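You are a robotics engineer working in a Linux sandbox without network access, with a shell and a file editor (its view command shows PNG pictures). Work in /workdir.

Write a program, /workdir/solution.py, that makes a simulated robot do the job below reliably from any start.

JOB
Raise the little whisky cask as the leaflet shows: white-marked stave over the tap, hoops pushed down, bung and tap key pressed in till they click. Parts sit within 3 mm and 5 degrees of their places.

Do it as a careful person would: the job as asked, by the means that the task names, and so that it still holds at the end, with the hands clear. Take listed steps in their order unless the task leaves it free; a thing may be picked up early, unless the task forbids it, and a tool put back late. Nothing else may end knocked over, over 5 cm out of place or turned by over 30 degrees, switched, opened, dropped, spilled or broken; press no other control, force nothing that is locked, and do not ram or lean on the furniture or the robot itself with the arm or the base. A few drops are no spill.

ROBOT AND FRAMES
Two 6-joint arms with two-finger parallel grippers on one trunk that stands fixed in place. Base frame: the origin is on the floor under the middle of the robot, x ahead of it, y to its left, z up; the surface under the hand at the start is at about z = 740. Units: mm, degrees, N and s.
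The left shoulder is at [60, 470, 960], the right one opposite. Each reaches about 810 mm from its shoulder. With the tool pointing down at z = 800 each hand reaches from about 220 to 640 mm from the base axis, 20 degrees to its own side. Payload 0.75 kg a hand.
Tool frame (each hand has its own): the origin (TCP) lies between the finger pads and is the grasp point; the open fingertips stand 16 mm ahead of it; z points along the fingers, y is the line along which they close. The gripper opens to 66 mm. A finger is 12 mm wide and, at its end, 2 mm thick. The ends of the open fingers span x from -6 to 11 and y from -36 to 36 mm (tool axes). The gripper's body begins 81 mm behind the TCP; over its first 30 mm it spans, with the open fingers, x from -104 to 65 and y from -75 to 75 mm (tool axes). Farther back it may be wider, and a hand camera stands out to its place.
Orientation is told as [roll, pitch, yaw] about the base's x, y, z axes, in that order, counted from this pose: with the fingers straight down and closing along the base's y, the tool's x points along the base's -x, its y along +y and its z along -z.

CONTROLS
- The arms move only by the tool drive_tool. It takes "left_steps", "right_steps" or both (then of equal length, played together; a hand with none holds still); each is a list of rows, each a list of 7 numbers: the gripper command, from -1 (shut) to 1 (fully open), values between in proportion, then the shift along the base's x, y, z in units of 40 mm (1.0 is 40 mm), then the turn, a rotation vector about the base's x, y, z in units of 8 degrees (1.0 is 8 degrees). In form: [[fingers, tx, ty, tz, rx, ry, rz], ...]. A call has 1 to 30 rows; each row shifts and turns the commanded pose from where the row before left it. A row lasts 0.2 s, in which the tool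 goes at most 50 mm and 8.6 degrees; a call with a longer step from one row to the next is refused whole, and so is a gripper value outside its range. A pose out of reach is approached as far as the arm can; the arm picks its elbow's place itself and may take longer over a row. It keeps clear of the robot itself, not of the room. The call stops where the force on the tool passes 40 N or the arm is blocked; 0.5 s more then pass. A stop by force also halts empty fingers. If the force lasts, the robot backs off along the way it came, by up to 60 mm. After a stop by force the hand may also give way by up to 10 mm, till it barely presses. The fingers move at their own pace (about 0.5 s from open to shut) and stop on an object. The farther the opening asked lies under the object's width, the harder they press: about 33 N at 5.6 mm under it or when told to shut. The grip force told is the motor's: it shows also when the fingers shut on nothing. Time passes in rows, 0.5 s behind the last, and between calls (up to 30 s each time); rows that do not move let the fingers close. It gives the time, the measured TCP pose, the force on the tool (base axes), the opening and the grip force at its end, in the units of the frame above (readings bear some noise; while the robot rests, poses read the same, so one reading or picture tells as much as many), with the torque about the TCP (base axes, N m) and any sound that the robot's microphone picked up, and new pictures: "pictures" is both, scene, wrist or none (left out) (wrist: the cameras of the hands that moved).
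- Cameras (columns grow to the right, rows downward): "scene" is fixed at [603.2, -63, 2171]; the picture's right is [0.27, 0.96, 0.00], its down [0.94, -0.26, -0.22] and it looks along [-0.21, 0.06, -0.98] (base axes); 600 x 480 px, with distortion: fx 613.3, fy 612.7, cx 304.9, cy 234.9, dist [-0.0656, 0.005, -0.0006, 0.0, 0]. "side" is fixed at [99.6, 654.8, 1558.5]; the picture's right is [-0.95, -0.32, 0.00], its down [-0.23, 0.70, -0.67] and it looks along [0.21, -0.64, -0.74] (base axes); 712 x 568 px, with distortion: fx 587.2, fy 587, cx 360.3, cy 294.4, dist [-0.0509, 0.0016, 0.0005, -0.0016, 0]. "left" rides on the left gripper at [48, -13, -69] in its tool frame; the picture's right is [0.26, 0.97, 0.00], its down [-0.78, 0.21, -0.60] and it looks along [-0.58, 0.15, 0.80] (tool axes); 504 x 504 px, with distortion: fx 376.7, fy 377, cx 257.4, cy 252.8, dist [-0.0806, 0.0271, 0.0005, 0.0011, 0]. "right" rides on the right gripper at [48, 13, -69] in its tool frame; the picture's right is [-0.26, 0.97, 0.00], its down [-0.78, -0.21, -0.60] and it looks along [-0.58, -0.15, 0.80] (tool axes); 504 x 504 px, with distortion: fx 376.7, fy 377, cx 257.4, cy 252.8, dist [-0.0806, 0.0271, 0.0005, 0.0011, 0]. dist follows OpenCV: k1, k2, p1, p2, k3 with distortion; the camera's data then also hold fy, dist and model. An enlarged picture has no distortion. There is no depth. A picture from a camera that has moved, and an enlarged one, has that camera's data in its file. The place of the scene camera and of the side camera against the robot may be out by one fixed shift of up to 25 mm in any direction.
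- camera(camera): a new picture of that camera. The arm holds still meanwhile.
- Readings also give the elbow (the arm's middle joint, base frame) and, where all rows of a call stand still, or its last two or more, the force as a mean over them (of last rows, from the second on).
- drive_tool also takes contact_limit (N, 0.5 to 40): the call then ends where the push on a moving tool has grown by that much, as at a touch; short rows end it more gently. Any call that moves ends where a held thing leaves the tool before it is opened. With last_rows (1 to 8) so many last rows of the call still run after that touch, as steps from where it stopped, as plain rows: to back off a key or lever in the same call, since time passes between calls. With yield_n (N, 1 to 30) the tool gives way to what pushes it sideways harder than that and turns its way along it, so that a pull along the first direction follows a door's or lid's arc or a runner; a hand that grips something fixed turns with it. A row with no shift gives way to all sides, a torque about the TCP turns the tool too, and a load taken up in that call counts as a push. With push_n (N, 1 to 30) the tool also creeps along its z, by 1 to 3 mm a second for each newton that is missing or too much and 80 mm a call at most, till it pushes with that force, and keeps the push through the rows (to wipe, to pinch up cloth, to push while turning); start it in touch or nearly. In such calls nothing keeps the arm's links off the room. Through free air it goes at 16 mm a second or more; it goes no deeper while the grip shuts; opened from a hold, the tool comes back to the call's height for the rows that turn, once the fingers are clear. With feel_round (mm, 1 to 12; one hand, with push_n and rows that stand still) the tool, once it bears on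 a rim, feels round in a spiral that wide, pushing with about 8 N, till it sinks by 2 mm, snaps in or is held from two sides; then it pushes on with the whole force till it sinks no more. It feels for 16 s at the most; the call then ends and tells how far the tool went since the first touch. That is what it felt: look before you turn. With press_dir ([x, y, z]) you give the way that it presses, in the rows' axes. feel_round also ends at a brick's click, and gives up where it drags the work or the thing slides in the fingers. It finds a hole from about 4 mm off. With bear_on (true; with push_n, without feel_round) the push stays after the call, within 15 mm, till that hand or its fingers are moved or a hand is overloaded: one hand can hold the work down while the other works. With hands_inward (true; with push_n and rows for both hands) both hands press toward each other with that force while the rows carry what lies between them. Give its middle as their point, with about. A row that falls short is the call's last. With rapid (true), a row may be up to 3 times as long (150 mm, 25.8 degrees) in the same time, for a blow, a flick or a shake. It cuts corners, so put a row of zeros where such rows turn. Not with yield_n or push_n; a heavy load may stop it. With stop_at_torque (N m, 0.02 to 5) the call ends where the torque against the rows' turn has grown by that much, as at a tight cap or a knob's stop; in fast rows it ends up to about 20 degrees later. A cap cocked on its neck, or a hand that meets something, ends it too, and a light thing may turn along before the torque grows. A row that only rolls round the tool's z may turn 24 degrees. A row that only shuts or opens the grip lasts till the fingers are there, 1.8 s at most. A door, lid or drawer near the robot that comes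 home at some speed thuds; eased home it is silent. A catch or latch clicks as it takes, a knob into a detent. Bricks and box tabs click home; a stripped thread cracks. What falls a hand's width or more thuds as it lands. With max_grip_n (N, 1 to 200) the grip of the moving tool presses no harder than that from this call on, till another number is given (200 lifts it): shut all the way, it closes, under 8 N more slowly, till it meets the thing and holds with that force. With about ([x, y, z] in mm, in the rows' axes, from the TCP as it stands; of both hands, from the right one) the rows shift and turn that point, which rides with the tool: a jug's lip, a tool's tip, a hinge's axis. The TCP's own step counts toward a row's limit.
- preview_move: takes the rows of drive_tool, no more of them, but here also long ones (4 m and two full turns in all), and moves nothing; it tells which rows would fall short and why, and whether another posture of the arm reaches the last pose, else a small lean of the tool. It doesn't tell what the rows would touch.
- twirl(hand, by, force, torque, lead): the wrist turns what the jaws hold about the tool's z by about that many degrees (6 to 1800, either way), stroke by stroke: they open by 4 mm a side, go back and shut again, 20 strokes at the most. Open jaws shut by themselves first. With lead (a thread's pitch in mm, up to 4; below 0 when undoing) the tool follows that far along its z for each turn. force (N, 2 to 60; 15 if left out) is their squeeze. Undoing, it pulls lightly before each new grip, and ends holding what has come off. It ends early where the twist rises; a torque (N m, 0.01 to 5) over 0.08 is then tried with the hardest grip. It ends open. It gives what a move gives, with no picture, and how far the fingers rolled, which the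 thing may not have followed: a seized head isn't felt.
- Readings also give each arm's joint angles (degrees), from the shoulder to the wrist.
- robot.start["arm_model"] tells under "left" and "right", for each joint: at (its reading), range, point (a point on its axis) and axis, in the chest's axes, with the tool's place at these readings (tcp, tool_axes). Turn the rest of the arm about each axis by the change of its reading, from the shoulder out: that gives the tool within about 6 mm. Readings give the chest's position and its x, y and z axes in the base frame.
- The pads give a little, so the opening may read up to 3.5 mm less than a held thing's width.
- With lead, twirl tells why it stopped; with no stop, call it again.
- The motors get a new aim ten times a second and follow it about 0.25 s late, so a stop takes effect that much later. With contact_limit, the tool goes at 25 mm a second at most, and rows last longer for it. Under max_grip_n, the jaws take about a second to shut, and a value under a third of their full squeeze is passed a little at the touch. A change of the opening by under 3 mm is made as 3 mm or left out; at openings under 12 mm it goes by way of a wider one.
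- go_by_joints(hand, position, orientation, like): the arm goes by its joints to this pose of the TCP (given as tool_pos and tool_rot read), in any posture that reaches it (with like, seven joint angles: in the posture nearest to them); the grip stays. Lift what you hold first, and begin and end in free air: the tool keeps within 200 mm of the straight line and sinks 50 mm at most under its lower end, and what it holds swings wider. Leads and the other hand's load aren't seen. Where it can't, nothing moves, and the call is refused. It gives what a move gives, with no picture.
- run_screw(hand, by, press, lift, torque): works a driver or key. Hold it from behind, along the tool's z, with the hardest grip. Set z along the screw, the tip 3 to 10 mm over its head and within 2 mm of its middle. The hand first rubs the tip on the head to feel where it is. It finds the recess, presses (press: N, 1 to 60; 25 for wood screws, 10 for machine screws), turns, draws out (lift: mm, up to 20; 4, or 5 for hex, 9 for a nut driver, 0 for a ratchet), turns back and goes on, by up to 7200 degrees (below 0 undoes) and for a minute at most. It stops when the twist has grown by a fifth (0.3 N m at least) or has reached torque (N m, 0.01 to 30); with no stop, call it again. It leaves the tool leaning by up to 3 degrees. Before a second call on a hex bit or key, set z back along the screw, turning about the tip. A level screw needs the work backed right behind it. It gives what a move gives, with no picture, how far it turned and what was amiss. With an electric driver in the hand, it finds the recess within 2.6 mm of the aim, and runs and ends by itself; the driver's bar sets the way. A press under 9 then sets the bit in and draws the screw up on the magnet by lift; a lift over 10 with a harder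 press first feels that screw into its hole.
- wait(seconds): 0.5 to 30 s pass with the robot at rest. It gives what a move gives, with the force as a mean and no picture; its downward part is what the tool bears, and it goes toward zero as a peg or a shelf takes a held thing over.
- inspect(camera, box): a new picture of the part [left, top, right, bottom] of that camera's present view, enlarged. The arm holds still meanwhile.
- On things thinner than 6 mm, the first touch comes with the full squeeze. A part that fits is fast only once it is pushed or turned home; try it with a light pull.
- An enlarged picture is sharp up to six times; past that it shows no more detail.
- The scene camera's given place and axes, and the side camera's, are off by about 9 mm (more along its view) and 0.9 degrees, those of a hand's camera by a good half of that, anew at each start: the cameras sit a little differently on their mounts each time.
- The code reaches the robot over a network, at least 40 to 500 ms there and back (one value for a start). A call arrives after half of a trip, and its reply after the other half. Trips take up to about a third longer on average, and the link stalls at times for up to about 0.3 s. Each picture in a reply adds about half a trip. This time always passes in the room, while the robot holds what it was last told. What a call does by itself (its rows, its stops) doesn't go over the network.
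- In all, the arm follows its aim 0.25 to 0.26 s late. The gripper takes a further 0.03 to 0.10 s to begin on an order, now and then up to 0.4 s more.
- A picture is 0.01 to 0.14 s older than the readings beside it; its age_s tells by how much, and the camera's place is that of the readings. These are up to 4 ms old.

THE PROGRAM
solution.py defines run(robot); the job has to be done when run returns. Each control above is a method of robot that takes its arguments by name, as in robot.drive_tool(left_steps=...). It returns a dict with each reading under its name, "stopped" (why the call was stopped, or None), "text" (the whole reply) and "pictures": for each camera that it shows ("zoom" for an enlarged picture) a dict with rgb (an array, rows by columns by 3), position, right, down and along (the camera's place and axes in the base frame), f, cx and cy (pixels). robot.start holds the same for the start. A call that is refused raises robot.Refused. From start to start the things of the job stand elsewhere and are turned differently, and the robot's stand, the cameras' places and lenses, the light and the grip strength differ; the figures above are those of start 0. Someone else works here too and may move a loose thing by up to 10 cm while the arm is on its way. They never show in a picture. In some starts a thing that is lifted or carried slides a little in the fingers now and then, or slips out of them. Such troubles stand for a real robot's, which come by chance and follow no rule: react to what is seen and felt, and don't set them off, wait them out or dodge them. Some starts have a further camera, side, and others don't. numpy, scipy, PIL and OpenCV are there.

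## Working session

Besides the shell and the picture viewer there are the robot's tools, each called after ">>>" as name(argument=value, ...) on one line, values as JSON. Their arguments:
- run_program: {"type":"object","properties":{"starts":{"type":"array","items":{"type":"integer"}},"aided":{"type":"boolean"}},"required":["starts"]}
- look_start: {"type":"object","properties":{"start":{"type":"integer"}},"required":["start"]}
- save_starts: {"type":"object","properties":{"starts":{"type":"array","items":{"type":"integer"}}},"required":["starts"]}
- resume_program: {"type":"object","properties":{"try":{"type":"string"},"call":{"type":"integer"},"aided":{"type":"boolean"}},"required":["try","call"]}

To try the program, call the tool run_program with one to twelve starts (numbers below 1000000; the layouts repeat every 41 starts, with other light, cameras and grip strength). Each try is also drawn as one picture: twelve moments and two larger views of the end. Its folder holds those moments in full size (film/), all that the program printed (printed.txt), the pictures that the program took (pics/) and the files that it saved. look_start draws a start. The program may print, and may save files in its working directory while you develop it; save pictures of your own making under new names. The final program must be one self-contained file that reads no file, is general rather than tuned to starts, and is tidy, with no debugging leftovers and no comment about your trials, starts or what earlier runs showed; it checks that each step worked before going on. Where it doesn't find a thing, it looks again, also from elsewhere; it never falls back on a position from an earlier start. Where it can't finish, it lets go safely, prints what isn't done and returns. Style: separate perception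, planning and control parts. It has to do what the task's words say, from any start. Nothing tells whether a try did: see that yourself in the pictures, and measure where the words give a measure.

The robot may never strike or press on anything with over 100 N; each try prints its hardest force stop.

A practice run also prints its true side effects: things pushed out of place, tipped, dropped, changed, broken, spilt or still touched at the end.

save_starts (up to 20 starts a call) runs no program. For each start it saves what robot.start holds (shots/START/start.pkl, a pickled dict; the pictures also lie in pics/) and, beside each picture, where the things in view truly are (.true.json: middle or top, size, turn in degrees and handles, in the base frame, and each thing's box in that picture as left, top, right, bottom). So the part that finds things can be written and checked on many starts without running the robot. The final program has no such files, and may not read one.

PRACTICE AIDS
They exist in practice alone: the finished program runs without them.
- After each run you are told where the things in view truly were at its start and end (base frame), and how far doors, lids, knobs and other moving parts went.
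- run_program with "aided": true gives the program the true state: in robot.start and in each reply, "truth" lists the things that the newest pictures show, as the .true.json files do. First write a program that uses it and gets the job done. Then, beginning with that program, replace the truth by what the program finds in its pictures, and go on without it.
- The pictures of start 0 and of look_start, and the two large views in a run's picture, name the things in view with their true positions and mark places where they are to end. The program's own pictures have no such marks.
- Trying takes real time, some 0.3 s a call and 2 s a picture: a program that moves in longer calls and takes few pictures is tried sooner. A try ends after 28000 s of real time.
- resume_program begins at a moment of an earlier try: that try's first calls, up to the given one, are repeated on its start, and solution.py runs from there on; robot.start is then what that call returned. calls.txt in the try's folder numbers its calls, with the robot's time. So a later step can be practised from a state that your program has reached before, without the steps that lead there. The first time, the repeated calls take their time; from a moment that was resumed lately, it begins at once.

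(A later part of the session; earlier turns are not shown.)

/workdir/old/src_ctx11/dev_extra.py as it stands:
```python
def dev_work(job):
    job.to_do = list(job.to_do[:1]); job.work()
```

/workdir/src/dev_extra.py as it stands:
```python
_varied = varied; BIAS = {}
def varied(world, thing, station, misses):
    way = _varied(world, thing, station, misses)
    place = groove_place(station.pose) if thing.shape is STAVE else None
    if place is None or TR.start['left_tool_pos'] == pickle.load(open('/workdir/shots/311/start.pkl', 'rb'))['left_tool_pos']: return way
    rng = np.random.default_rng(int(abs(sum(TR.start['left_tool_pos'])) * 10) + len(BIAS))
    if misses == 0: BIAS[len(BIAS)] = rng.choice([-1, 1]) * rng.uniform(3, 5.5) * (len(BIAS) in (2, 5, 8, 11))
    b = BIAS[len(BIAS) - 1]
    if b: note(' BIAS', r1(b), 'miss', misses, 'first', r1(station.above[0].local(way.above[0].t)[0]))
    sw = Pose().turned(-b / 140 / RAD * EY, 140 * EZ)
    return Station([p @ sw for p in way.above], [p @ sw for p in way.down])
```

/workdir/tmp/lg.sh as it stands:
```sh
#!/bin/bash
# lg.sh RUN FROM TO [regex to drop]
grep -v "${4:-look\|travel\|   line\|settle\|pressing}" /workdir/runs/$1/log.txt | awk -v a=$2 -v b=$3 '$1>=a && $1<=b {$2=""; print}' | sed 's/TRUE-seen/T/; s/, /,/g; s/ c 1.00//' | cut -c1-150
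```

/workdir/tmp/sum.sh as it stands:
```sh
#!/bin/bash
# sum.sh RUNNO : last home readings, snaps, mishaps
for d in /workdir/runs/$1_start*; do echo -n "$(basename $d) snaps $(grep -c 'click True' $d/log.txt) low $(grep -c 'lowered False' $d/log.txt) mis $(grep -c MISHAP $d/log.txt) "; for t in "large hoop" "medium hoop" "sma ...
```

>>> run_program(starts=[311,413,414,416,417,418,419,420,421,436,438,450])

```text
start 311: the program ran to its end; ended at 1516 s after 804 calls; force stops 0; side effects: none; picture: runs/040_start311/film.png
truly, at the start (base frame, mm): marked tap stave middle [411.0, 130.0, 815.0], turned 0.0 degrees; oak stave middle [475.0, 315.0, 815.0], turned 0.0 degrees; oak stave middle [475.0, 278.0, 815.0], turned 0.0 degrees; oak stave middle [475.0, 241.0, 815.0], turned 0.0 degrees; oak stave middle [475.0, 204.0, 815.0], turned 0.0 degrees; oak stave middle [475.0, 167.0, 815.0], turned 0.0 degrees; oak stave middle [475.0, 130.0, 815.0], turned 0.0 degrees; oak stave middle [411.0, 315.0, 815.0], turned 0.0 degrees; oak stave middle [411.0, 278.0, 815.0], turned 0.0 degrees; oak stave middle [411.0, 241.0, 815.0], turned 0.0 degrees; oak stave middle [411.0, 204.0, 815.0], turned 0.0 degrees; oak stave middle [411.0, 167.0, 815.0], turned 0.0 degrees; large hoop middle [305.0, -170.0, 747.0], turned 90.0 degrees; medium hoop middle [483.0, -198.0, 747.0], turned 16.0 degrees; small hoop middle [305.0, 295.0, 747.0], turned 75.0 degrees; cask lid middle [295.0, 138.0, 757.0], turned 89.0 degrees
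truly, at the end (base frame, mm): marked tap stave middle [345.0, -5.0, 872.0], turned -90.0 degrees; oak stave middle [352.0, -33.0, 872.0], turned -60.0 degrees; oak stave middle [373.0, 43.0, 872.0], turned -150.0 degrees; oak stave middle [448.0, 23.0, 872.0], turned 120.0 degrees; oak stave middle [428.0, 43.0, 872.0], turned 150.0 degrees; oak stave middle [400.0, 50.0, 872.0], turned 180.0 degrees; oak stave middle [352.0, 23.0, 872.0], turned -120.0 degrees; oak stave middle [428.0, -53.0, 872.0], turned 30.0 degrees; oak stave middle [448.0, -33.0, 872.0], turned 60.0 degrees; oak stave middle [400.0, -60.0, 872.0], turned 0.0 degrees; oak stave middle [373.0, -53.0, 872.0], turned -30.0 degrees; oak stave middle [456.0, -5.0, 872.0], turned 90.0 degrees; large hoop middle [400.0, -5.0, 843.0], turned 128.0 degrees; medium hoop middle [400.0, -5.0, 881.0], turned 71.0 degrees; small hoop middle [400.0, -5.0, 923.0], turned -86.0 degrees; cask lid middle [401.0, -6.0, 951.0], turned 162.0 degrees
calls 804 sim 1515.6 real 1758

start 413: the program ran to its end; ended at 2414 s after 1103 calls; force stops 0; side effects: none; picture: runs/040_start413/film.png
truly, at the start (base frame, mm): marked tap stave middle [411.0, 280.0, 815.0], turned 0.0 degrees; oak stave middle [475.0, 465.0, 815.0], turned 0.0 degrees; oak stave middle [475.0, 428.0, 815.0], turned 0.0 degrees; oak stave middle [475.0, 391.0, 815.0], turned 0.0 degrees; oak stave middle [475.0, 354.0, 815.0], turned 0.0 degrees; oak stave middle [475.0, 317.0, 815.0], turned 0.0 degrees; oak stave middle [475.0, 280.0, 815.0], turned 0.0 degrees; oak stave middle [411.0, 465.0, 815.0], turned 0.0 degrees; oak stave middle [411.0, 428.0, 815.0], turned 0.0 degrees; oak stave middle [411.0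, 391.0, 815.0], turned 0.0 degrees; oak stave middle [411.0, 354.0, 815.0], turned 0.0 degrees; oak stave middle [411.0, 317.0, 815.0], turned 0.0 degrees; large hoop middle [347.0, -19.0, 747.0], turned -94.0 degrees; medium hoop middle [550.0, -62.0, 747.0], turned 115.0 degrees; small hoop middle [301.0, 430.0, 747.0], turned 91.0 degrees; cask lid middle [288.0, 293.0, 757.0], turned 83.0 degrees
truly, at the end (base frame, mm): marked tap stave middle [345.0, 145.0, 872.0], turned -90.0 degrees; oak stave middle [455.0, 145.0, 872.0], turned 90.0 degrees; oak stave middle [400.0, 200.0, 872.0], turned 180.0 degrees; oak stave middle [428.0, 193.0, 872.0], turned 150.0 degrees; oak stave middle [352.0, 173.0, 872.0], turned -120.0 degrees; oak stave middle [428.0, 98.0, 872.0], turned 30.0 degrees; oak stave middle [448.0, 118.0, 872.0], turned 60.0 degrees; oak stave middle [448.0, 173.0, 872.0], turned 120.0 degrees; oak stave middle [373.0, 193.0, 872.0], turned -150.0 degrees; oak stave middle [400.0, 90.0, 872.0], turned 0.0 degrees; oak stave middle [372.0, 97.0, 872.0], turned -30.0 degrees; oak stave middle [352.0, 117.0, 872.0], turned -60.0 degrees; large hoop middle [400.0, 145.0, 842.0], turned 7.0 degrees; medium hoop middle [400.0, 145.0, 884.0], turned 147.0 degrees; small hoop middle [400.0, 145.0, 923.0], turned -177.0 degrees; cask lid middle [401.0, 144.0, 951.0], turned 133.0 degrees
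Trying again: the tap key is not in the fingers
Stopped, as the tap key was not found. Not done: pressing in the tap key.
calls 1103 sim 2414.1 real 2396

start 414: the program ran to its end; ended at 1729 s after 907 calls; force stops 0; side effects: none; picture: runs/040_start414/film.png
truly, at the start (base frame, mm): marked tap stave middle [361.0, 231.0, 815.0], turned 0.0 degrees; oak stave middle [425.0, 416.0, 815.0], turned 0.0 degrees; oak stave middle [425.0, 379.0, 815.0], turned 0.0 degrees; oak stave middle [425.0, 342.0, 815.0], turned 0.0 degrees; oak stave middle [425.0, 305.0, 815.0], turned 0.0 degrees; oak stave middle [425.0, 268.0, 815.0], turned 0.0 degrees; oak stave middle [425.0, 231.0, 815.0], turned 0.0 degrees; oak stave middle [361.0, 416.0, 815.0], turned 0.0 degrees; oak stave middle [361.0, 379.0, 815.0], turned 0.0 degrees; oak stave middle [361.0, 342.0, 815.0], turned 0.0 degrees; oak stave middle [361.0, 305.0, 815.0], turned 0.0 degrees; oak stave middle [361.0, 268.0, 815.0], turned 0.0 degrees; large hoop middle [271.0, -90.0, 747.0], turned 85.0 degrees; medium hoop middle [466.0, -129.0, 747.0], turned -33.0 degrees; small hoop middle [248.0, 400.0, 747.0], turned 94.0 degrees; cask lid middle [264.0, 240.0, 757.0], turned 94.0 degrees
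truly, at the end (base frame, mm): marked tap stave middle [295.0, 95.0, 872.0], turned -90.0 degrees; oak stave middle [406.0, 95.0, 872.0], turned 90.0 degrees; oak stave middle [398.0, 124.0, 872.0], turned 120.0 degrees; oak stave middle [398.0, 68.0, 872.0], turned 60.0 degrees; oak stave middle [302.0, 123.0, 872.0], turned -120.0 degrees; oak stave middle [323.0, 143.0, 872.0], turned -150.0 degrees; oak stave middle [350.0, 151.0, 872.0], turned -180.0 degrees; oak stave middle [377.0, 144.0, 872.0], turned 150.0 degrees; oak stave middle [378.0, 47.0, 872.0], turned 30.0 degrees; oak stave middle [302.0, 67.0, 872.0], turned -60.0 degrees; oak stave middle [322.0, 47.0, 872.0], turned -30.0 degrees; oak stave middle [350.0, 40.0, 872.0], turned 0.0 degrees; large hoop middle [350.0, 95.0, 843.0], turned 18.0 degrees; medium hoop middle [350.0, 95.0, 882.0], turned 39.0 degrees; small hoop middle [350.0, 95.0, 922.0], turned 101.0 degrees; cask lid middle [350.0, 95.0, 951.0], turned 113.0 degrees
calls 907 sim 1728.7 real 2051

start 416: the program ran to its end; ended at 1845 s after 932 calls; force stops 0; side effects: none; picture: runs/040_start416/film.png
truly, at the start (base frame, mm): marked tap stave middle [411.0, 180.0, 815.0], turned 0.0 degrees; oak stave middle [475.0, 365.0, 815.0], turned 0.0 degrees; oak stave middle [475.0, 328.0, 815.0], turned 0.0 degrees; oak stave middle [475.0, 291.0, 815.0], turned 0.0 degrees; oak stave middle [475.0, 254.0, 815.0], turned 0.0 degrees; oak stave middle [475.0, 217.0, 815.0], turned 0.0 degrees; oak stave middle [475.0, 180.0, 815.0], turned 0.0 degrees; oak stave middle [411.0, 365.0, 815.0], turned 0.0 degrees; oak stave middle [411.0, 328.0, 815.0], turned 0.0 degrees; oak stave middle [411.0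, 291.0, 815.0], turned 0.0 degrees; oak stave middle [411.0, 254.0, 815.0], turned 0.0 degrees; oak stave middle [411.0, 217.0, 815.0], turned 0.0 degrees; large hoop middle [301.0, -158.0, 747.0], turned 86.0 degrees; medium hoop middle [567.0, -88.0, 747.0], turned 87.0 degrees; small hoop middle [289.0, 326.0, 747.0], turned 96.0 degrees; cask lid middle [556.0, 92.0, 757.0], turned 85.0 degrees
truly, at the end (base frame, mm): marked tap stave middle [345.0, 45.0, 872.0], turned -90.0 degrees; oak stave middle [372.0, 93.0, 872.0], turned -150.0 degrees; oak stave middle [352.0, 73.0, 872.0], turned -120.0 degrees; oak stave middle [456.0, 44.0, 872.0], turned 90.0 degrees; oak stave middle [448.0, 72.0, 872.0], turned 120.0 degrees; oak stave middle [428.0, 93.0, 872.0], turned 150.0 degrees; oak stave middle [400.0, 100.0, 872.0], turned 180.0 degrees; oak stave middle [352.0, 17.0, 872.0], turned -60.0 degrees; oak stave middle [428.0, -3.0, 872.0], turned 30.0 degrees; oak stave middle [448.0, 17.0, 872.0], turned 60.0 degrees; oak stave middle [400.0, -10.0, 872.0], turned 0.0 degrees; oak stave middle [373.0, -3.0, 872.0], turned -30.0 degrees; large hoop middle [400.0, 45.0, 844.0], turned -33.0 degrees; medium hoop middle [400.0, 45.0, 882.0], turned 89.0 degrees; small hoop middle [400.0, 45.0, 923.0], turned -139.0 degrees; cask lid middle [400.0, 46.0, 951.0], turned 141.0 degrees
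calls 932 sim 1844.6 real 2146

start 417: the program ran to its end; ended at 1641 s after 875 calls; force stops 0; side effects: none; picture: runs/040_start417/film.png
truly, at the start (base frame, mm): marked tap stave middle [461.0, 131.0, 815.0], turned 0.0 degrees; oak stave middle [525.0, 316.0, 815.0], turned 0.0 degrees; oak stave middle [525.0, 279.0, 815.0], turned 0.0 degrees; oak stave middle [525.0, 242.0, 815.0], turned 0.0 degrees; oak stave middle [525.0, 205.0, 815.0], turned 0.0 degrees; oak stave middle [525.0, 168.0, 815.0], turned 0.0 degrees; oak stave middle [525.0, 131.0, 815.0], turned 0.0 degrees; oak stave middle [461.0, 316.0, 815.0], turned 0.0 degrees; oak stave middle [461.0, 279.0, 815.0], turned 0.0 degrees; oak stave middle [461.0, 242.0, 815.0], turned 0.0 degrees; oak stave middle [461.0, 205.0, 815.0], turned 0.0 degrees; oak stave middle [461.0, 168.0, 815.0], turned 0.0 degrees; large hoop middle [341.0, -190.0, 747.0], turned 95.0 degrees; medium hoop middle [521.0, -173.0, 747.0], turned 101.0 degrees; small hoop middle [331.0, 307.0, 747.0], turned -100.0 degrees; cask lid middle [327.0, 148.0, 757.0], turned 95.0 degrees
truly, at the end (base frame, mm): marked tap stave middle [395.0, -5.0, 872.0], turned -90.0 degrees; oak stave middle [450.0, -60.0, 872.0], turned 0.0 degrees; oak stave middle [450.0, 51.0, 872.0], turned -180.0 degrees; oak stave middle [478.0, 43.0, 872.0], turned 150.0 degrees; oak stave middle [423.0, -53.0, 872.0], turned -30.0 degrees; oak stave middle [402.0, -32.0, 872.0], turned -60.0 degrees; oak stave middle [402.0, 23.0, 872.0], turned -121.0 degrees; oak stave middle [422.0, 43.0, 872.0], turned -150.0 degrees; oak stave middle [505.0, -5.0, 872.0], turned 90.0 degrees; oak stave middle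 [498.0, -32.0, 872.0], turned 60.0 degrees; oak stave middle [478.0, -53.0, 872.0], turned 30.0 degrees; oak stave middle [498.0, 23.0, 872.0], turned 120.0 degrees; large hoop middle [450.0, -5.0, 843.0], turned 14.0 degrees; medium hoop middle [450.0, -5.0, 884.0], turned 128.0 degrees; small hoop middle [450.0, -5.0, 921.0], turned 139.0 degrees; cask lid middle [451.0, -4.0, 951.0], turned -179.0 degrees
calls 875 sim 1640.7 real 1857

start 418: the program ran to its end; ended at 1899 s after 844 calls; force stops 1, the hardest at 40 N; side effects: none; picture: runs/040_start418/film.png
truly, at the start (base frame, mm): marked tap stave middle [411.0, 330.0, 815.0], turned 0.0 degrees; oak stave middle [475.0, 515.0, 815.0], turned 0.0 degrees; oak stave middle [475.0, 478.0, 815.0], turned 0.0 degrees; oak stave middle [475.0, 441.0, 815.0], turned 0.0 degrees; oak stave middle [475.0, 404.0, 815.0], turned 0.0 degrees; oak stave middle [475.0, 367.0, 815.0], turned 0.0 degrees; oak stave middle [475.0, 330.0, 815.0], turned 0.0 degrees; oak stave middle [411.0, 515.0, 815.0], turned 0.0 degrees; oak stave middle [411.0, 478.0, 815.0], turned 0.0 degrees; oak stave middle [411.0, 441.0, 815.0], turned 0.0 degrees; oak stave middle [411.0, 404.0, 815.0], turned 0.0 degrees; oak stave middle [411.0, 367.0, 815.0], turned 0.0 degrees; large hoop middle [305.0, 30.0, 747.0], turned 90.0 degrees; medium hoop middle [521.0, -31.0, 747.0], turned 79.0 degrees; small hoop middle [294.0, 482.0, 747.0], turned 93.0 degrees; cask lid middle [273.0, 337.0, 757.0], turned 94.0 degrees
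truly, at the end (base frame, mm): marked tap stave middle [345.0, 195.0, 872.0], turned -90.0 degrees; oak stave middle [455.0, 195.0, 872.0], turned 89.0 degrees; oak stave middle [448.0, 223.0, 872.0], turned 121.0 degrees; oak stave middle [352.0, 223.0, 872.0], turned -120.0 degrees; oak stave middle [428.0, 243.0, 872.0], turned 150.0 degrees; oak stave middle [400.0, 140.0, 872.0], turned 0.0 degrees; oak stave middle [372.0, 147.0, 872.0], turned -30.0 degrees; oak stave middle [448.0, 168.0, 872.0], turned 60.0 degrees; oak stave middle [400.0, 251.0, 872.0], turned -180.0 degrees; oak stave middle [372.0, 243.0, 872.0], turned -150.0 degrees; oak stave middle [428.0, 147.0, 872.0], turned 30.0 degrees; oak stave middle [352.0, 168.0, 872.0], turned -60.0 degrees; large hoop middle [400.0, 195.0, 843.0], turned -56.0 degrees; medium hoop middle [400.0, 195.0, 882.0], turned 123.0 degrees; small hoop middle [400.0, 195.0, 922.0], turned 19.0 degrees; cask lid middle [401.0, 195.0, 951.0], turned 10.0 degrees
Trying again: stopped in row 7 (right hand): the held thing left the tool; the commanded pose is now the measured one
Trying again: the fingers do not get round the tap key
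calls 844 sim 1898.9 real 2104

start 419: the program ran to its end; ended at 2146 s after 990 calls; force stops 0; side effects: none; picture: runs/040_start419/film.png
truly, at the start (base frame, mm): marked tap stave middle [411.0, 130.0, 815.0], turned 0.0 degrees; oak stave middle [475.0, 315.0, 815.0], turned 0.0 degrees; oak stave middle [475.0, 278.0, 815.0], turned 0.0 degrees; oak stave middle [475.0, 241.0, 815.0], turned 0.0 degrees; oak stave middle [475.0, 204.0, 815.0], turned 0.0 degrees; oak stave middle [475.0, 167.0, 815.0], turned 0.0 degrees; oak stave middle [475.0, 130.0, 815.0], turned 0.0 degrees; oak stave middle [411.0, 315.0, 815.0], turned 0.0 degrees; oak stave middle [411.0, 278.0, 815.0], turned 0.0 degrees; oak stave middle [411.0, 241.0, 815.0], turned 0.0 degrees; oak stave middle [411.0, 204.0, 815.0], turned 0.0 degrees; oak stave middle [411.0, 167.0, 815.0], turned 0.0 degrees; large hoop middle [289.0, -194.0, 747.0], turned -3.0 degrees; medium hoop middle [472.0, -183.0, 747.0], turned 113.0 degrees; small hoop middle [278.0, 311.0, 747.0], turned 5.0 degrees; cask lid middle [281.0, 138.0, 757.0], turned 87.0 degrees
truly, at the end (base frame, mm): marked tap stave middle [345.0, -5.0, 872.0], turned -90.0 degrees; oak stave middle [352.0, -33.0, 872.0], turned -60.0 degrees; oak stave middle [372.0, 43.0, 872.0], turned -150.0 degrees; oak stave middle [448.0, 22.0, 872.0], turned 120.0 degrees; oak stave middle [428.0, 43.0, 872.0], turned 150.0 degrees; oak stave middle [400.0, 50.0, 872.0], turned 180.0 degrees; oak stave middle [352.0, 22.0, 872.0], turned -120.0 degrees; oak stave middle [428.0, -53.0, 872.0], turned 30.0 degrees; oak stave middle [448.0, -33.0, 872.0], turned 60.0 degrees; oak stave middle [400.0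, -61.0, 872.0], turned 0.0 degrees; oak stave middle [372.0, -53.0, 872.0], turned -30.0 degrees; oak stave middle [455.0, -5.0, 872.0], turned 90.0 degrees; large hoop middle [400.0, -5.0, 844.0], turned 174.0 degrees; medium hoop middle [400.0, -5.0, 884.0], turned -172.0 degrees; small hoop middle [400.0, -5.0, 922.0], turned -140.0 degrees; cask lid middle [400.0, -5.0, 951.0], turned -17.0 degrees
calls 990 sim 2146.3 real 2328

start 420: the program ran to its end; ended at 2087 s after 1051 calls; force stops 0; side effects: none; picture: runs/040_start420/film.png
truly, at the start (base frame, mm): marked tap stave middle [511.0, 231.0, 815.0], turned 0.0 degrees; oak stave middle [575.0, 416.0, 815.0], turned 0.0 degrees; oak stave middle [575.0, 379.0, 815.0], turned 0.0 degrees; oak stave middle [575.0, 342.0, 815.0], turned 0.0 degrees; oak stave middle [575.0, 305.0, 815.0], turned 0.0 degrees; oak stave middle [575.0, 268.0, 815.0], turned 0.0 degrees; oak stave middle [575.0, 231.0, 815.0], turned 0.0 degrees; oak stave middle [511.0, 416.0, 815.0], turned 0.0 degrees; oak stave middle [511.0, 379.0, 815.0], turned 0.0 degrees; oak stave middle [511.0, 342.0, 815.0], turned 0.0 degrees; oak stave middle [511.0, 305.0, 815.0], turned 0.0 degrees; oak stave middle [511.0, 268.0, 815.0], turned 0.0 degrees; large hoop middle [396.0, -98.0, 747.0], turned 76.0 degrees; medium hoop middle [624.0, -90.0, 747.0], turned 136.0 degrees; small hoop middle [418.0, 406.0, 747.0], turned 88.0 degrees; cask lid middle [385.0, 241.0, 757.0], turned 95.0 degrees
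truly, at the end (base frame, mm): marked tap stave middle [445.0, 95.0, 872.0], turned -90.0 degrees; oak stave middle [473.0, 143.0, 872.0], turned -150.0 degrees; oak stave middle [500.0, 150.0, 872.0], turned -180.0 degrees; oak stave middle [528.0, 143.0, 872.0], turned 150.0 degrees; oak stave middle [500.0, 40.0, 872.0], turned 0.0 degrees; oak stave middle [473.0, 47.0, 872.0], turned -30.0 degrees; oak stave middle [453.0, 67.0, 872.0], turned -60.0 degrees; oak stave middle [452.0, 123.0, 872.0], turned -120.0 degrees; oak stave middle [548.0, 123.0, 872.0], turned 120.0 degrees; oak stave middle [548.0, 68.0, 872.0], turned 60.0 degrees; oak stave middle [528.0, 47.0, 872.0], turned 30.0 degrees; oak stave middle [556.0, 95.0, 872.0], turned 90.0 degrees; large hoop middle [500.0, 95.0, 843.0], turned 85.0 degrees; medium hoop middle [500.0, 95.0, 883.0], turned 164.0 degrees; small hoop middle [500.0, 95.0, 923.0], turned -144.0 degrees; cask lid middle [501.0, 95.0, 951.0], turned -162.0 degrees
calls 1051 sim 2086.8 real 2513

start 421: the program ran to its end; ended at 1794 s after 894 calls; force stops 0; side effects: none; picture: runs/040_start421/film.png
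truly, at the start (base frame, mm): marked tap stave middle [411.0, 230.0, 815.0], turned 0.0 degrees; oak stave middle [475.0, 415.0, 815.0], turned 0.0 degrees; oak stave middle [475.0, 378.0, 815.0], turned 0.0 degrees; oak stave middle [475.0, 341.0, 815.0], turned 0.0 degrees; oak stave middle [475.0, 304.0, 815.0], turned 0.0 degrees; oak stave middle [475.0, 267.0, 815.0], turned 0.0 degrees; oak stave middle [475.0, 230.0, 815.0], turned 0.0 degrees; oak stave middle [411.0, 415.0, 815.0], turned 0.0 degrees; oak stave middle [411.0, 378.0, 815.0], turned 0.0 degrees; oak stave middle [411.0, 341.0, 815.0], turned 0.0 degrees; oak stave middle [411.0, 304.0, 815.0], turned 0.0 degrees; oak stave middle [411.0, 267.0, 815.0], turned 0.0 degrees; large hoop middle [346.0, -79.0, 747.0], turned 102.0 degrees; medium hoop middle [532.0, -85.0, 747.0], turned 145.0 degrees; small hoop middle [295.0, 405.0, 747.0], turned 89.0 degrees; cask lid middle [280.0, 242.0, 757.0], turned 98.0 degrees
truly, at the end (base frame, mm): marked tap stave middle [345.0, 95.0, 872.0], turned -90.0 degrees; oak stave middle [352.0, 123.0, 872.0], turned -120.0 degrees; oak stave middle [400.0, 150.0, 872.0], turned 180.0 degrees; oak stave middle [448.0, 68.0, 872.0], turned 60.0 degrees; oak stave middle [456.0, 96.0, 872.0], turned 90.0 degrees; oak stave middle [448.0, 123.0, 872.0], turned 120.0 degrees; oak stave middle [428.0, 143.0, 872.0], turned 150.0 degrees; oak stave middle [373.0, 143.0, 872.0], turned -150.0 degrees; oak stave middle [428.0, 47.0, 872.0], turned 30.0 degrees; oak stave middle [352.0, 68.0, 872.0], turned -60.0 degrees; oak stave middle [372.0, 47.0, 872.0], turned -30.0 degrees; oak stave middle [400.0, 40.0, 872.0], turned 0.0 degrees; large hoop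 middle [400.0, 95.0, 844.0], turned 81.0 degrees; medium hoop middle [400.0, 95.0, 883.0], turned 180.0 degrees; small hoop middle [400.0, 95.0, 922.0], turned -22.0 degrees; cask lid middle [400.0, 95.0, 951.0], turned -170.0 degrees
Trying again: the lid is no longer where it was
calls 894 sim 1793.8 real 2039

start 436: the program ran to its end; ended at 1693 s after 833 calls; force stops 0; side effects: none; picture: runs/040_start436/film.png
truly, at the start (base frame, mm): marked tap stave middle [411.0, 330.0, 815.0], turned 0.0 degrees; oak stave middle [475.0, 515.0, 815.0], turned 0.0 degrees; oak stave middle [475.0, 478.0, 815.0], turned 0.0 degrees; oak stave middle [475.0, 441.0, 815.0], turned 0.0 degrees; oak stave middle [475.0, 404.0, 815.0], turned 0.0 degrees; oak stave middle [475.0, 367.0, 815.0], turned 0.0 degrees; oak stave middle [475.0, 330.0, 815.0], turned 0.0 degrees; oak stave middle [411.0, 515.0, 815.0], turned 0.0 degrees; oak stave middle [411.0, 478.0, 815.0], turned 0.0 degrees; oak stave middle [411.0, 441.0, 815.0], turned 0.0 degrees; oak stave middle [411.0, 404.0, 815.0], turned 0.0 degrees; oak stave middle [411.0, 367.0, 815.0], turned 0.0 degrees; large hoop middle [335.0, 23.0, 747.0], turned -91.0 degrees; medium hoop middle [504.0, -24.0, 747.0], turned 10.0 degrees; small hoop middle [293.0, 491.0, 747.0], turned 84.0 degrees; cask lid middle [295.0, 347.0, 757.0], turned 92.0 degrees
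truly, at the end (base frame, mm): marked tap stave middle [345.0, 195.0, 872.0], turned -90.0 degrees; oak stave middle [372.0, 243.0, 872.0], turned -150.0 degrees; oak stave middle [352.0, 223.0, 872.0], turned -120.0 degrees; oak stave middle [400.0, 251.0, 872.0], turned 180.0 degrees; oak stave middle [428.0, 243.0, 872.0], turned 150.0 degrees; oak stave middle [372.0, 147.0, 872.0], turned -30.0 degrees; oak stave middle [400.0, 140.0, 872.0], turned 0.0 degrees; oak stave middle [448.0, 168.0, 872.0], turned 60.0 degrees; oak stave middle [455.0, 195.0, 872.0], turned 90.0 degrees; oak stave middle [448.0, 223.0, 872.0], turned 120.0 degrees; oak stave middle [428.0, 147.0, 872.0], turned 30.0 degrees; oak stave middle [352.0, 168.0, 872.0], turned -60.0 degrees; large hoop middle [400.0, 195.0, 844.0], turned -98.0 degrees; medium hoop middle [400.0, 195.0, 883.0], turned -29.0 degrees; small hoop middle [400.0, 195.0, 922.0], turned 96.0 degrees; cask lid middle [401.0, 195.0, 951.0], turned -108.0 degrees
Trying again: the large hoop is no longer where it was
calls 833 sim 1693.1 real 1934

start 438: the program ran to its end; ended at 1817 s after 948 calls; force stops 0; side effects: none; picture: runs/040_start438/film.png
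truly, at the start (base frame, mm): marked tap stave middle [411.0, 131.0, 815.0], turned 0.0 degrees; oak stave middle [475.0, 316.0, 815.0], turned 0.0 degrees; oak stave middle [475.0, 279.0, 815.0], turned 0.0 degrees; oak stave middle [475.0, 242.0, 815.0], turned 0.0 degrees; oak stave middle [475.0, 205.0, 815.0], turned 0.0 degrees; oak stave middle [475.0, 168.0, 815.0], turned 0.0 degrees; oak stave middle [475.0, 131.0, 815.0], turned 0.0 degrees; oak stave middle [411.0, 316.0, 815.0], turned 0.0 degrees; oak stave middle [411.0, 279.0, 815.0], turned 0.0 degrees; oak stave middle [411.0, 242.0, 815.0], turned 0.0 degrees; oak stave middle [411.0, 205.0, 815.0], turned 0.0 degrees; oak stave middle [411.0, 168.0, 815.0], turned 0.0 degrees; large hoop middle [286.0, -168.0, 747.0], turned 94.0 degrees; medium hoop middle [535.0, -243.0, 747.0], turned -85.0 degrees; small hoop middle [281.0, 292.0, 747.0], turned 99.0 degrees; cask lid middle [286.0, 148.0, 757.0], turned 89.0 degrees
truly, at the end (base frame, mm): marked tap stave middle [345.0, -5.0, 872.0], turned -90.0 degrees; oak stave middle [352.0, -33.0, 872.0], turned -60.0 degrees; oak stave middle [400.0, 51.0, 872.0], turned 180.0 degrees; oak stave middle [448.0, 23.0, 872.0], turned 120.0 degrees; oak stave middle [428.0, 43.0, 872.0], turned 150.0 degrees; oak stave middle [372.0, 43.0, 872.0], turned -150.0 degrees; oak stave middle [352.0, 23.0, 872.0], turned -120.0 degrees; oak stave middle [428.0, -53.0, 872.0], turned 30.0 degrees; oak stave middle [448.0, -33.0, 872.0], turned 60.0 degrees; oak stave middle [400.0, -60.0, 872.0], turned 0.0 degrees; oak stave middle [372.0, -53.0, 872.0], turned -30.0 degrees; oak stave middle [456.0, -5.0, 872.0], turned 90.0 degrees; large hoop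 middle [400.0, -5.0, 844.0], turned 7.0 degrees; medium hoop middle [400.0, -5.0, 882.0], turned -55.0 degrees; small hoop middle [400.0, -5.0, 921.0], turned -54.0 degrees; cask lid middle [401.0, -4.0, 951.0], turned -8.0 degrees
calls 948 sim 1817.0 real 2120

start 450: the program ran to its end; ended at 1605 s after 876 calls; force stops 0; side effects: none; picture: runs/040_start450/film.png
truly, at the start (base frame, mm): marked tap stave middle [411.0, 180.0, 815.0], turned 0.0 degrees; oak stave middle [475.0, 365.0, 815.0], turned 0.0 degrees; oak stave middle [475.0, 328.0, 815.0], turned 0.0 degrees; oak stave middle [475.0, 291.0, 815.0], turned 0.0 degrees; oak stave middle [475.0, 254.0, 815.0], turned 0.0 degrees; oak stave middle [475.0, 217.0, 815.0], turned 0.0 degrees; oak stave middle [475.0, 180.0, 815.0], turned 0.0 degrees; oak stave middle [411.0, 365.0, 815.0], turned 0.0 degrees; oak stave middle [411.0, 328.0, 815.0], turned 0.0 degrees; oak stave middle [411.0, 291.0, 815.0], turned 0.0 degrees; oak stave middle [411.0, 254.0, 815.0], turned 0.0 degrees; oak stave middle [411.0, 217.0, 815.0], turned 0.0 degrees; large hoop middle [577.0, -192.0, 747.0], turned 42.0 degrees; medium hoop middle [577.0, 65.0, 747.0], turned 76.0 degrees; small hoop middle [298.0, 344.0, 747.0], turned 117.0 degrees; cask lid middle [320.0, 189.0, 757.0], turned 89.0 degrees
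truly, at the end (base frame, mm): marked tap stave middle [345.0, 45.0, 872.0], turned -90.0 degrees; oak stave middle [372.0, 93.0, 872.0], turned -150.0 degrees; oak stave middle [352.0, 72.0, 872.0], turned -120.0 degrees; oak stave middle [456.0, 45.0, 872.0], turned 90.0 degrees; oak stave middle [448.0, 73.0, 872.0], turned 120.0 degrees; oak stave middle [428.0, 93.0, 872.0], turned 150.0 degrees; oak stave middle [400.0, 101.0, 872.0], turned -180.0 degrees; oak stave middle [373.0, -3.0, 872.0], turned -30.0 degrees; oak stave middle [428.0, -3.0, 872.0], turned 30.0 degrees; oak stave middle [448.0, 17.0, 872.0], turned 60.0 degrees; oak stave middle [400.0, -10.0, 872.0], turned 0.0 degrees; oak stave middle [352.0, 17.0, 872.0], turned -60.0 degrees; large hoop middle [400.0, 45.0, 844.0], turned 132.0 degrees; medium hoop middle [400.0, 45.0, 884.0], turned 48.0 degrees; small hoop middle [400.0, 45.0, 924.0], turned -30.0 degrees; cask lid middle [400.0, 46.0, 951.0], turned -133.0 degrees
Trying again: stopped in row 5 (right hand): the held thing left the tool; the commanded pose is now the measured one
calls 876 sim 1605.2 real 1902
```

```bash
cd /workdir; mv src/dev_extra.py tmp/dev_extra_bias.py; tmp/sum.sh 040; for d in runs/040_start*; do awk -v d=$(basename $d) '/TAKE/{t=$5} /BIAS/{b=$4} /lowered/{if (t ~ /stave/ && (b!="" || $4=="False")) printf "%s:%s:%s ", t, b, substr($4,1,1); b=""} END{print d}' $d/log.txt; done | sed 's/stave[0-9]*>//g'
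```

```text
040_start311 snaps 2 low 0 mis 0 [0.9,0.8,-0.9] [-1.6,-1.3,1.2] [0.7,-2.5,-2.6] [0.1,0.2,-0.2] [-0.1,-0.2,0.5] [0.5,0.5,-2.3,-0.2] 
040_start413 snaps 1 low 2 mis 4 [-0.1,0.4,1.4] [1.0,1.7,-1.4] [0.2,0.9,-2.8] [0.6,-0.2,0.4] [-0.2,0.4,-0.2] [-6.0,1.2,1.5,2.0] 
040_start414 snaps 2 low 2 mis 0 [0.5,1.6,-0.9] [-0.1,0.1,-0.6] [-0.7,-1.3,-1.6] [0.5,-0.2,0.1] [-0.1,-0.1,0.4] [0.4,0.7,-0.2,0.6] 
040_start416 snaps 2 low 3 mis 0 [1.4,1.0,-1.0] [-0.2,0.8,0.8] [0.5,-3.1,-1.5] [0.6,-0.2,-0.0] [-0.4,-0.1,0.3] [1.3,-0.3,-1.4,0.1] 
040_start417 snaps 2 low 0 mis 0 [1.5,0.4,2.9] [1.1,-1.3,-1.7] [-0.9,-0.2,-2.6] [0.5,0.0,-0.1] [-0.2,-0.2,0.0] [0.6,-0.9,0.4,0.1] 
040_start418 snaps 2 low 0 mis 3 [0.6,-2.1,-0.8] [0.1,-1.8,-1.4] [-0.4,2.3,-1.7] [0.2,-0.3,0.1] [-0.3,-0.3,0.1] [0.5,-2.0,-0.2,0.9] 
040_start419 snaps 2 low 2 mis 0 [1.4,-1.5,-0.1] [1.3,1.1,1.8] [-0.5,1.9,-2.0] [0.6,-0.2,0.1] [0.3,-1.2,2.1] [0.4,1.3,-1.6,0.8] 
040_start420 snaps 2 low 1 mis 0 [0.5,1.4,-2.2] [0.6,0.2,-1.3] [0.5,-0.7,2.5] [0.4,-0.3,-0.1] [-0.1,0.4,0.1] [0.7,-1.6,0.3,-0.7] 
040_start421 snaps 2 low 0 mis 1 [0.7,-0.3,-1.7] [0.7,0.4,-2.5] [-0.2,-0.7,-2.3] [0.4,0.1,0.2] [-0.2,0.5,0.2] [1.1,-1.0,-0.4,-1.4] 
040_start436 snaps 2 low 0 mis 1 [0.6,-0.1,-1.1] [0.5,-0.7,-2.5] [-0.0,-1.1,-1.3] [0.6,-0.1,0.2] [-0.4,0.2,-0.1] [0.9,-0.0,-0.5,-1.7] 
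040_start438 snaps 2 low 6 mis 0 [0.9,2.0,0.9] [-0.4,0.8,0.7] [-1.5,-1.3,-0.1] [0.8,-0.2,0.1] [0.3,-1.2,-0.2] [0.6,0.1,-1.8,0.5] 
040_start450 snaps 2 low 0 mis 1 [1.4,1.1,0.7] [-0.0,-0.4,-2.7] [1.4,1.2,-1.2] [0.5,-0.5,0.2] [1.3,0.2,-0.1] [1.0,1.1,-2.6,-0.3] 
040_start311
2:-3.2:T 5:4.0:F 5:4.0:T 10:-3.1:T 6:5.3:F 6:5.3:T 040_start413
2:4.0:T 5:5.2:F 5:5.2:T 9:-5.4:T 7:3.0:T 040_start414
4:5.2:F 4:5.2:T 2:-4.3:T 6:4.0:T 8:3.7:T 040_start416
5:-4.7:T 3:4.5:T 1:-3.9:T 8:-3.9:T 040_start417
2:3.7:T 4:-3.1:T 9:4.0:T 11:4.1:T 040_start418
5:5.5:F 5:5.5:T 3:-5.3:T 6:4.7:T 8:-4.3:F 8:-4.3:T 040_start419
5:-4.0:T 6:3.5:T 2:4.5:T 8:3.7:T 040_start420
2:3.1:T 4:-3.5:T 7:-3.9:T 10:-3.5:T 040_start421
2:-4.9:T 5:3.9:T 7:3.5:T 11:-5.4:T 040_start436
5:3.6:T 3:5.2:F 3:5.2:F 3:5.2:T 5:-4.3:F 5:-4.3:F 5:-4.3:T 1::F 7:-4.2:T 040_start438
4:-3.3:T 2:-3.1:T 7:-3.2:T 11:5.1:T 040_start450
```

```bash
cd /workdir && for r in 040_start413 040_start418; do echo == $r; n=$(grep -m1 "TAKE.*tap key" runs/$r/log.txt | awk '{print $1}'); tmp/lg.sh $r $n 2000 | head -48; done; grep -n "STOPPED\|MISHAP" runs/040_start4{18,50}/log.txt | cut -c1-220
```

```text
== 040_start413
850  TAKE right tap key grip 0 slant 40 [199.4,-347.5,12.5] yaw 175 tilt 103
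852  at_rest tap key 1 sup 0.85 n 67 c 0.82 [199.4,-347.4,12.5] yaw 175 tilt 103
856  shut 0.0
856  MISHAP the tap key is not in the fingers
864  at_rest tap key 2 sup 0.08 n 179 c 0.07 BAD [204.1,-349.7,12.5] yaw 173 tilt 103
870  at_rest tap key 2 sup 0.00 n 175 c 0.00 BAD [199.4,-347.5,12.5] yaw 175 tilt 103
875  at_rest tap key 2 sup 0.00 n 176 c 0.00 BAD [-86.6,-211.0,12.5] yaw 60 tilt 103
879  at_rest tap key 2 sup 0.00 n 174 c 0.00 BAD [-86.6,-211.0,12.5] yaw 60 tilt 103
879  SEARCH ['tap key']
948  MISHAP the tap key was not found
952  at_rest tap key 2 sup 0.36 n 108 BAD home[0.0,0.4,3.0,0.2,-1.1,7.1]
958  at_rest tap key 2 sup 0.36 n 114 BAD home[-0.3,-0.0,1.1,-1.0,0.4,-22.8]
958  SEARCH ['tap key']
1022  MISHAP the tap key was not found
1026  at_rest tap key 2 sup 0.00 n 0 BAD home[0.7,-0.4,-8.0,-1.0,2.0,4.3]
1032  at_rest tap key 2 sup 0.00 n 0 BAD home[0.5,0.0,-6.0,1.2,1.5,2.0]
1032  SEARCH ['tap key']
1100  MISHAP the tap key was not found
== 040_start418
723  TEXT stops so far: 1,the hardest at 40 N
723  TAKE right tap key grip 4 slant 0 [-174.6,-268.5,12.5] yaw 87 tilt 103
724  TEXT stops so far: 1,the hardest at 40 N
725  at_rest tap key 1 sup 0.84 n 88 c 0.96 [-173.7,-269.2,12.5] yaw 87 tilt 103
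726  TEXT stops so far: 1,the hardest at 40 N
727  TEXT stops so far: 1,the hardest at 40 N
728  TEXT stops so far: 1,the hardest at 40 N
729  TEXT stops so far: 1,the hardest at 40 N
730  TEXT stops so far: 1,the hardest at 40 N
730  shut 37.1
731  STOPPED stopped in row 7 (right hand): the held thing left the tool; the commanded pose is now the measured one
731  TEXT stops so far: 1,the hardest at 40 N | stopped in row 7 (right hand): the held thing left the tool; the commanded pose is now the measured on
731  MISHAP stopped in row 7 (right hand): the held thing left the tool; the commanded pose is now the measured one
732  TEXT stops so far: 1,the hardest at 40 N
733  TEXT stops so far: 1,the hardest at 40 N
734  TEXT stops so far: 1,the hardest at 40 N
735  TEXT stops so far: 1,the hardest at 40 N
736  TEXT stops so far: 1,the hardest at 40 N
738  TEXT stops so far: 1,the hardest at 40 N
739  at_rest tap key 2 sup 0.85 n 168 c 0.64 [-171.5,-267.8,12.5] yaw 88 tilt 103
740  TEXT stops so far: 1,the hardest at 40 N
740  TAKE right tap key grip 7 slant 20 [-171.5,-267.8,12.5] yaw 88 tilt 103
741  TEXT stops so far: 1,the hardest at 40 N
742  TEXT stops so far: 1,the hardest at 40 N
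743  at_rest tap key 1 sup 0.80 n 79 c 0.30 [-171.8,-267.4,12.4] yaw 87 tilt 103
744  TEXT stops so far: 1,the hardest at 40 N
745  TEXT stops so far: 1,the hardest at 40 N
746  TEXT stops so far: 1,the hardest at 40 N
747  TEXT stops so far: 1,the hardest at 40 N
747  shut 37.1
748  TEXT stops so far: 1,the hardest at 40 N
749  TEXT stops so far: 1,the hardest at 40 N
750  TEXT stops so far: 1,the hardest at 40 N
752  TEXT stops so far: 1,the hardest at 40 N
753  TEXT stops so far: 1,the hardest at 40 N
754  in_fingers 2 sup 0.72 n 130 [-0.3,0.1,-0.0,0.2,0.5,0.1]
755  TEXT stops so far: 1,the hardest at 40 N
756  TEXT stops so far: 1,the hardest at 40 N
757  TEXT stops so far: 1,the hardest at 40 N
758  TEXT stops so far: 1,the hardest at 40 N
758  lowered True [0.4,0.1,0.2,0.1,-0.0,-0.1]
759  TEXT stops so far: 1,the hardest at 40 N
760  TEXT stops so far: 1,the hardest at 40 N
761  TEXT stops so far: 1,the hardest at 40 N
762  TEXT stops so far: 1,the hardest at 40 N
764  TEXT stops so far: 1,the hardest at 40 N
765  at_rest tap key 2 sup 0.79 n 174 c 0.77 [19.0,-195.9,12.7] yaw -90 tilt 103
766  TEXT stops so far: 1,the hardest at 40 N
runs/040_start418/log.txt:626: 539 1164.5 STOPPED stopped in row 3 (left hand): the force on the tool passed its limit at 40 N (the readings are from after the stop); the commanded pose is now the measured one
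runs/040_start418/log.txt:629: 539 1164.5 MISHAP stopped in row 3 (left hand): the force on the tool passed its limit at 40 N (the readings are from after the stop); the commanded pose is now the measured one
runs/040_start418/log.txt:1002: 731 1616.2 STOPPED stopped in row 7 (right hand): the held thing left the tool; the commanded pose is now the measured one
runs/040_start418/log.txt:1004: 731 1616.2 MISHAP stopped in row 7 (right hand): the held thing left the tool; the commanded pose is now the measured one
runs/040_start418/log.txt:1158: 814 1819.0 MISHAP the fingers do not get round the tap key
runs/040_start450/log.txt:423: 375  686.4 STOPPED stopped in row 5 (right hand): the held thing left the tool; the commanded pose is now the measured one
runs/040_start450/log.txt:425: 375  686.4 MISHAP stopped in row 5 (right hand): the held thing left the tool; the commanded pose is now the measured one
```

```bash
cd /workdir && tmp/lg.sh 040_start413 849 866 'xxxx' | cut -c1-170; echo; tmp/lg.sh 040_start418 518 548 'TEXT' | cut -c1-170; echo;  tmp/lg.sh 040_start418 765 830 'TEXT\|look\|settle' | cut -c1-150; cat tmp/d1.py; timeout 100 python3 tmp/d1.py 040_start413 850 871
```

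```text
849  CHECKPOINT before pressing in the tap key
850  travel left err [1.0,-0.1,0.3] q [0,-40,110,0,85,0]
850  TAKE right tap key grip 0 slant 40 [199.4,-347.5,12.5] yaw 175 tilt 103
851  travel right err [0.4,-1.4,1.2] q [15,54,59,47,61,-89]
852  look right True miss 0.2 doubt 0.6
852  at_rest tap key 1 sup 0.85 n 67 c 0.82 [199.4,-347.4,12.5] yaw 175 tilt 103
854  line right err [-0.3,-0.5,-0.3] F [-6.7,-1.8,1.0] w 51.8
854  settle err [-0.3,-0.5,-0.3,0.1,-0.0,0.1]
855  line right err [0.4,-0.4,0.5] F [-6.7,-2.3,2.9] w 51.8
855  settle err [0.4,-0.4,0.5,0.0,-0.1,0.1]
856  shut 0.0
856  MISHAP the tap key is not in the fingers
858  line right err [-0.7,0.8,1.7] F [8.7,2.5,-1.6] w 51.8
861  travel right err [0.8,-0.2,0.3] q [30,50,58,-9,59,-148]
862  look right False miss 0.0 doubt 0.5
863  travel right err [0.7,0.4,-0.2] q [47,41,84,-61,51,-131]
864  look right False miss 0.0 doubt 0.5
864  at_rest tap key 2 sup 0.08 n 179 c 0.07 BAD [204.1,-349.7,12.5] yaw 173 tilt 103
865  travel right err [-0.1,-0.1,-1.3] q [43,23,98,-46,49,-44]
866  look right False miss 0.0 doubt 0.5

518  pressing [329.5,190.2,927.3] F [-2.3,-0.7,5.7] w 0.0
519  pressing [329.2,190.5,923.9] F [-0.3,-3.4,13.7] w 0.0
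520  pressing [327.8,190.9,916.9] F [-0.9,-3.9,11.9] w 0.0
521  pressing [327.0,191.8,910.1] F [-2.5,-0.9,13.7] w 0.0
522  pressing [326.8,191.6,910.3] F [-3.2,0.7,0.9] w 0.0
522  pressed to [-60.2,-1.4,156.8] r 60.2 click False
523  line left err [1.6,-0.1,0.5] F [2.6,-3.7,-0.6] w 0.0
524  travel right err [-0.0,0.4,-1.0] q [49,38,66,44,41,-117]
525  look right True miss 0.2 doubt 0.5
526  travel left err [-0.5,-0.1,-0.7] q [-17,-2,107,-27,62,132]
528  look left True miss 0.4 doubt 0.2
528  at_rest medium hoop 2 sup 0.88 n 132 home[0.1,-0.8,14.0,-3.3,6.9,0.0]
528  PUSH_DOWN edge left az -30 slant 15 r 56.5 z 171.3 depth 24.2
529  shut 0.0
530  travel left err [0.2,0.9,0.2] q [-31,38,57,-15,88,0]
531  line left err [0.3,0.5,-0.1] F [7.6,-3.6,0.0] w 0.0
531  settle err [0.3,0.5,-0.1,0.1,0.1,0.1]
532  line left err [2.9,-1.1,1.0] F [12.1,-7.2,0.3] w 0.0
532  PRESS [-6.1,3.5,-26.0] at [49.8,-28.2,175.8] r 57.2 28.6
533  pressing [459.6,165.0,928.7] F [3.6,-3.1,7.1] w 0.0
534  pressing [460.0,165.3,925.8] F [10.9,-6.4,15.0] w 0.0
535  pressing [460.8,165.4,921.9] F [12.4,-8.8,19.1] w 0.0
536  pressing [461.1,165.9,917.8] F [15.0,-9.8,20.6] w 0.0
537  pressing [461.8,165.5,914.1] F [15.2,-9.1,24.0] w 0.0
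538  pressing [462.2,166.2,909.5] F [18.8,-11.1,23.9] w 0.0
539  STOPPED stopped in row 3 (left hand): the force on the tool passed its limit at 40 N (the readings are from after the stop); the commanded pose i
539  pressing [462.9,165.8,906.9] F [-2.9,1.5,-1.0] w 0.0
539  MISHAP stopped in row 3 (left hand): the force on the tool passed its limit at 40 N (the readings are from after the stop); the commanded pose is
539  pressed to [53.3,-27.1,151.5] r 59.8 click False
541  line left err [-0.1,0.4,0.4] F [-6.1,3.8,-1.9] w 0.0
542  travel left err [-0.3,2.4,2.1] q [-10,32,69,-35,104,99]
544  look left True miss 0.3 doubt 0.2
545  travel right err [-1.2,-1.8,2.2] q [50,37,68,49,46,-51]
546  look right True miss 0.2 doubt 0.4
546  at_rest medium hoop 2 sup 0.90 n 118 home[0.4,-0.1,4.5,4.2,-1.9,0.0]
546  PUSH_DOWN edge left az -150 slant 15 r 57.6 z 158.8 depth 9.4
547  shut 0.0
548  travel right err [0.9,-0.9,2.1] q [0,-40,109,0,85,0]

765  at_rest tap key 2 sup 0.79 n 174 c 0.77 [19.0,-195.9,12.7] yaw -90 tilt 103
766  travel right err [1.2,0.3,-0.7] q [0,-40,110,0,85,0]
766  TAKE left tap key grip 12 slant 38 [19.0,-195.9,12.7] yaw -90 tilt 103
769  travel left err [-0.4,-1.2,1.6] q [-69,44,78,46,52,83]
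770  at_rest tap key 1 sup 0.87 n 92 c 0.58 [19.0,-195.5,12.7] yaw -90 tilt 103
772  line left err [-0.4,-0.6,0.3] F [-2.5,5.6,2.7] w 51.5
773  line left err [-0.1,0.6,0.3] F [-2.6,4.9,2.8] w 51.5
774  shut 37.1
775  line left err [-0.5,1.1,0.1] F [2.6,-6.6,-3.3] w 37.1
777  travel left err [0.9,-0.6,0.7] q [-78,15,136,86,62,-147]
779  travel right err [0.3,1.3,0.4] q [48,44,72,69,58,-86]
780  in_fingers 2 sup 0.81 n 151 [0.0,0.2,-0.6,-0.1,-0.2,-0.1]
781  line left err [0.0,1.5,-0.0] F [-0.2,-4.0,-2.8] w 37.1
782  line left err [-0.1,0.4,-0.3] F [-1.3,2.5,1.4] w 37.1
783  line left err [0.0,-0.4,1.6] F [-4.1,5.1,4.6] w 37.1
783  lowered True [0.0,-0.4,0.4,0.2,-0.0,-0.1]
785  line left err [0.3,0.4,0.5] F [0.7,-3.4,-1.9] w 51.9
787  travel left err [1.1,-2.4,-0.0] q [-82,6,135,65,53,-116]
789  travel right err [0.4,1.2,0.8] q [51,46,64,54,58,-70]
790  at_rest tap key 2 sup 0.78 n 133 home[-0.4,0.1,10.9,0.6,-0.6,-0.1]
790  TAKE left tap key grip 84 slant 14 home[-0.4,0.1,10.9,0.6,-0.6,-0.1]
791  travel left err [0.6,0.3,1.2] q [-55,5,117,15,51,-64]
792  at_rest tap key 1 sup 0.84 n 55 home[-0.2,-0.3,10.4,0.4,-1.3,0.3]
794  line left err [-0.4,-0.6,-0.4] F [-0.1,0.5,2.6] w 51.9
796  shut 37.1
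796  PRESS [-0.0,-0.0,-30.0] at [-86.5,-1.2,118.5] r 86.5 15.4
797  pressing [311.4,191.7,866.3] F [2.4,-3.7,3.6] w 37.1
798  pressing [311.4,191.4,865.2] F [-0.5,-0.3,17.6] w 37.1
799  pressing [311.4,191.4,864.9] F [-1.0,0.3,19.7] w 37.1
800  pressing [311.3,191.5,864.2] F [-1.5,1.0,26.7] w 37.1
801  pressing [311.3,191.5,864.0] F [-1.8,1.2,29.0] w 37.1
802  pressing [311.2,191.5,864.2] F [-2.6,1.2,2.3] w 37.1
802  pressed to [-87.2,-1.3,113.4] r 87.2 click False
804  line left err [-0.1,-0.4,-0.4] F [0.7,1.0,-2.7] w 51.9
806  travel left err [-0.3,-1.0,-0.4] q [-67,7,117,27,57,-87]
808  travel left err [-0.3,-0.9,0.1] q [-9,0,133,-62,57,-114]
809  at_rest tap key 2 sup 0.68 n 108 home[0.2,0.3,5.4,-0.7,-3.1,-0.3]
809  TAKE left tap key grip 84 slant 16 home[0.2,0.3,5.4,-0.7,-3.1,-0.3]
811  travel left err [1.2,0.4,0.3] q [-56,7,117,18,51,-67]
812  at_rest tap key 1 sup 0.80 n 54 home[-0.2,-0.4,2.4,2.0,-1.1,-0.5]
814  line left err [0.6,-3.7,5.9] F [-5.5,1.2,13.1] w 51.9
814  MISHAP the fingers do not get round the tap key
815  line left err [0.6,0.2,-1.7] F [0.8,-0.1,-3.5] w 51.9
817  travel left err [-0.2,0.5,-0.9] q [-66,7,117,27,56,-87]
819  travel left err [0.9,0.5,0.7] q [-8,1,133,-63,57,-112]
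820  at_rest tap key 2 sup 0.65 n 108 home[0.1,0.1,5.4,-0.9,-2.9,-0.4]
820  TAKE left tap key grip 83 slant 21 home[0.1,0.1,5.4,-0.9,-2.9,-0.4]
823  travel left err [0.5,1.3,-0.6] q [-60,5,121,26,48,105]
824  at_rest tap key 1 sup 0.67 n 54 home[-0.1,0.6,13.6,1.1,0.5,0.7]
826  line left err [0.2,1.2,-0.4] F [-0.9,-0.7,1.5] w 51.9
829  shut 37.1
830  line left err [0.1,0.2,-0.1] F [1.9,-2.7,-1.5] w 37.1
830  PRESS [-0.0,-0.0,-36.0] at [-86.2,0.3,113.1] r 86.2 10.4
exec(open('/workdir/tmp/dev.py').read())
run,lo,hi=sys.argv[1],int(sys.argv[2]),int(sys.argv[3])
S=shots_of(run,lo,hi); print([s.n for s in S])
k=int(sys.argv[4]) if len(sys.argv)>4 else 420
montage([small(canvas(s),k) for s in S][:12],min(len(S),3 if len(S)<=6 else 4))
[852, 862, 864, 866, 870]
```

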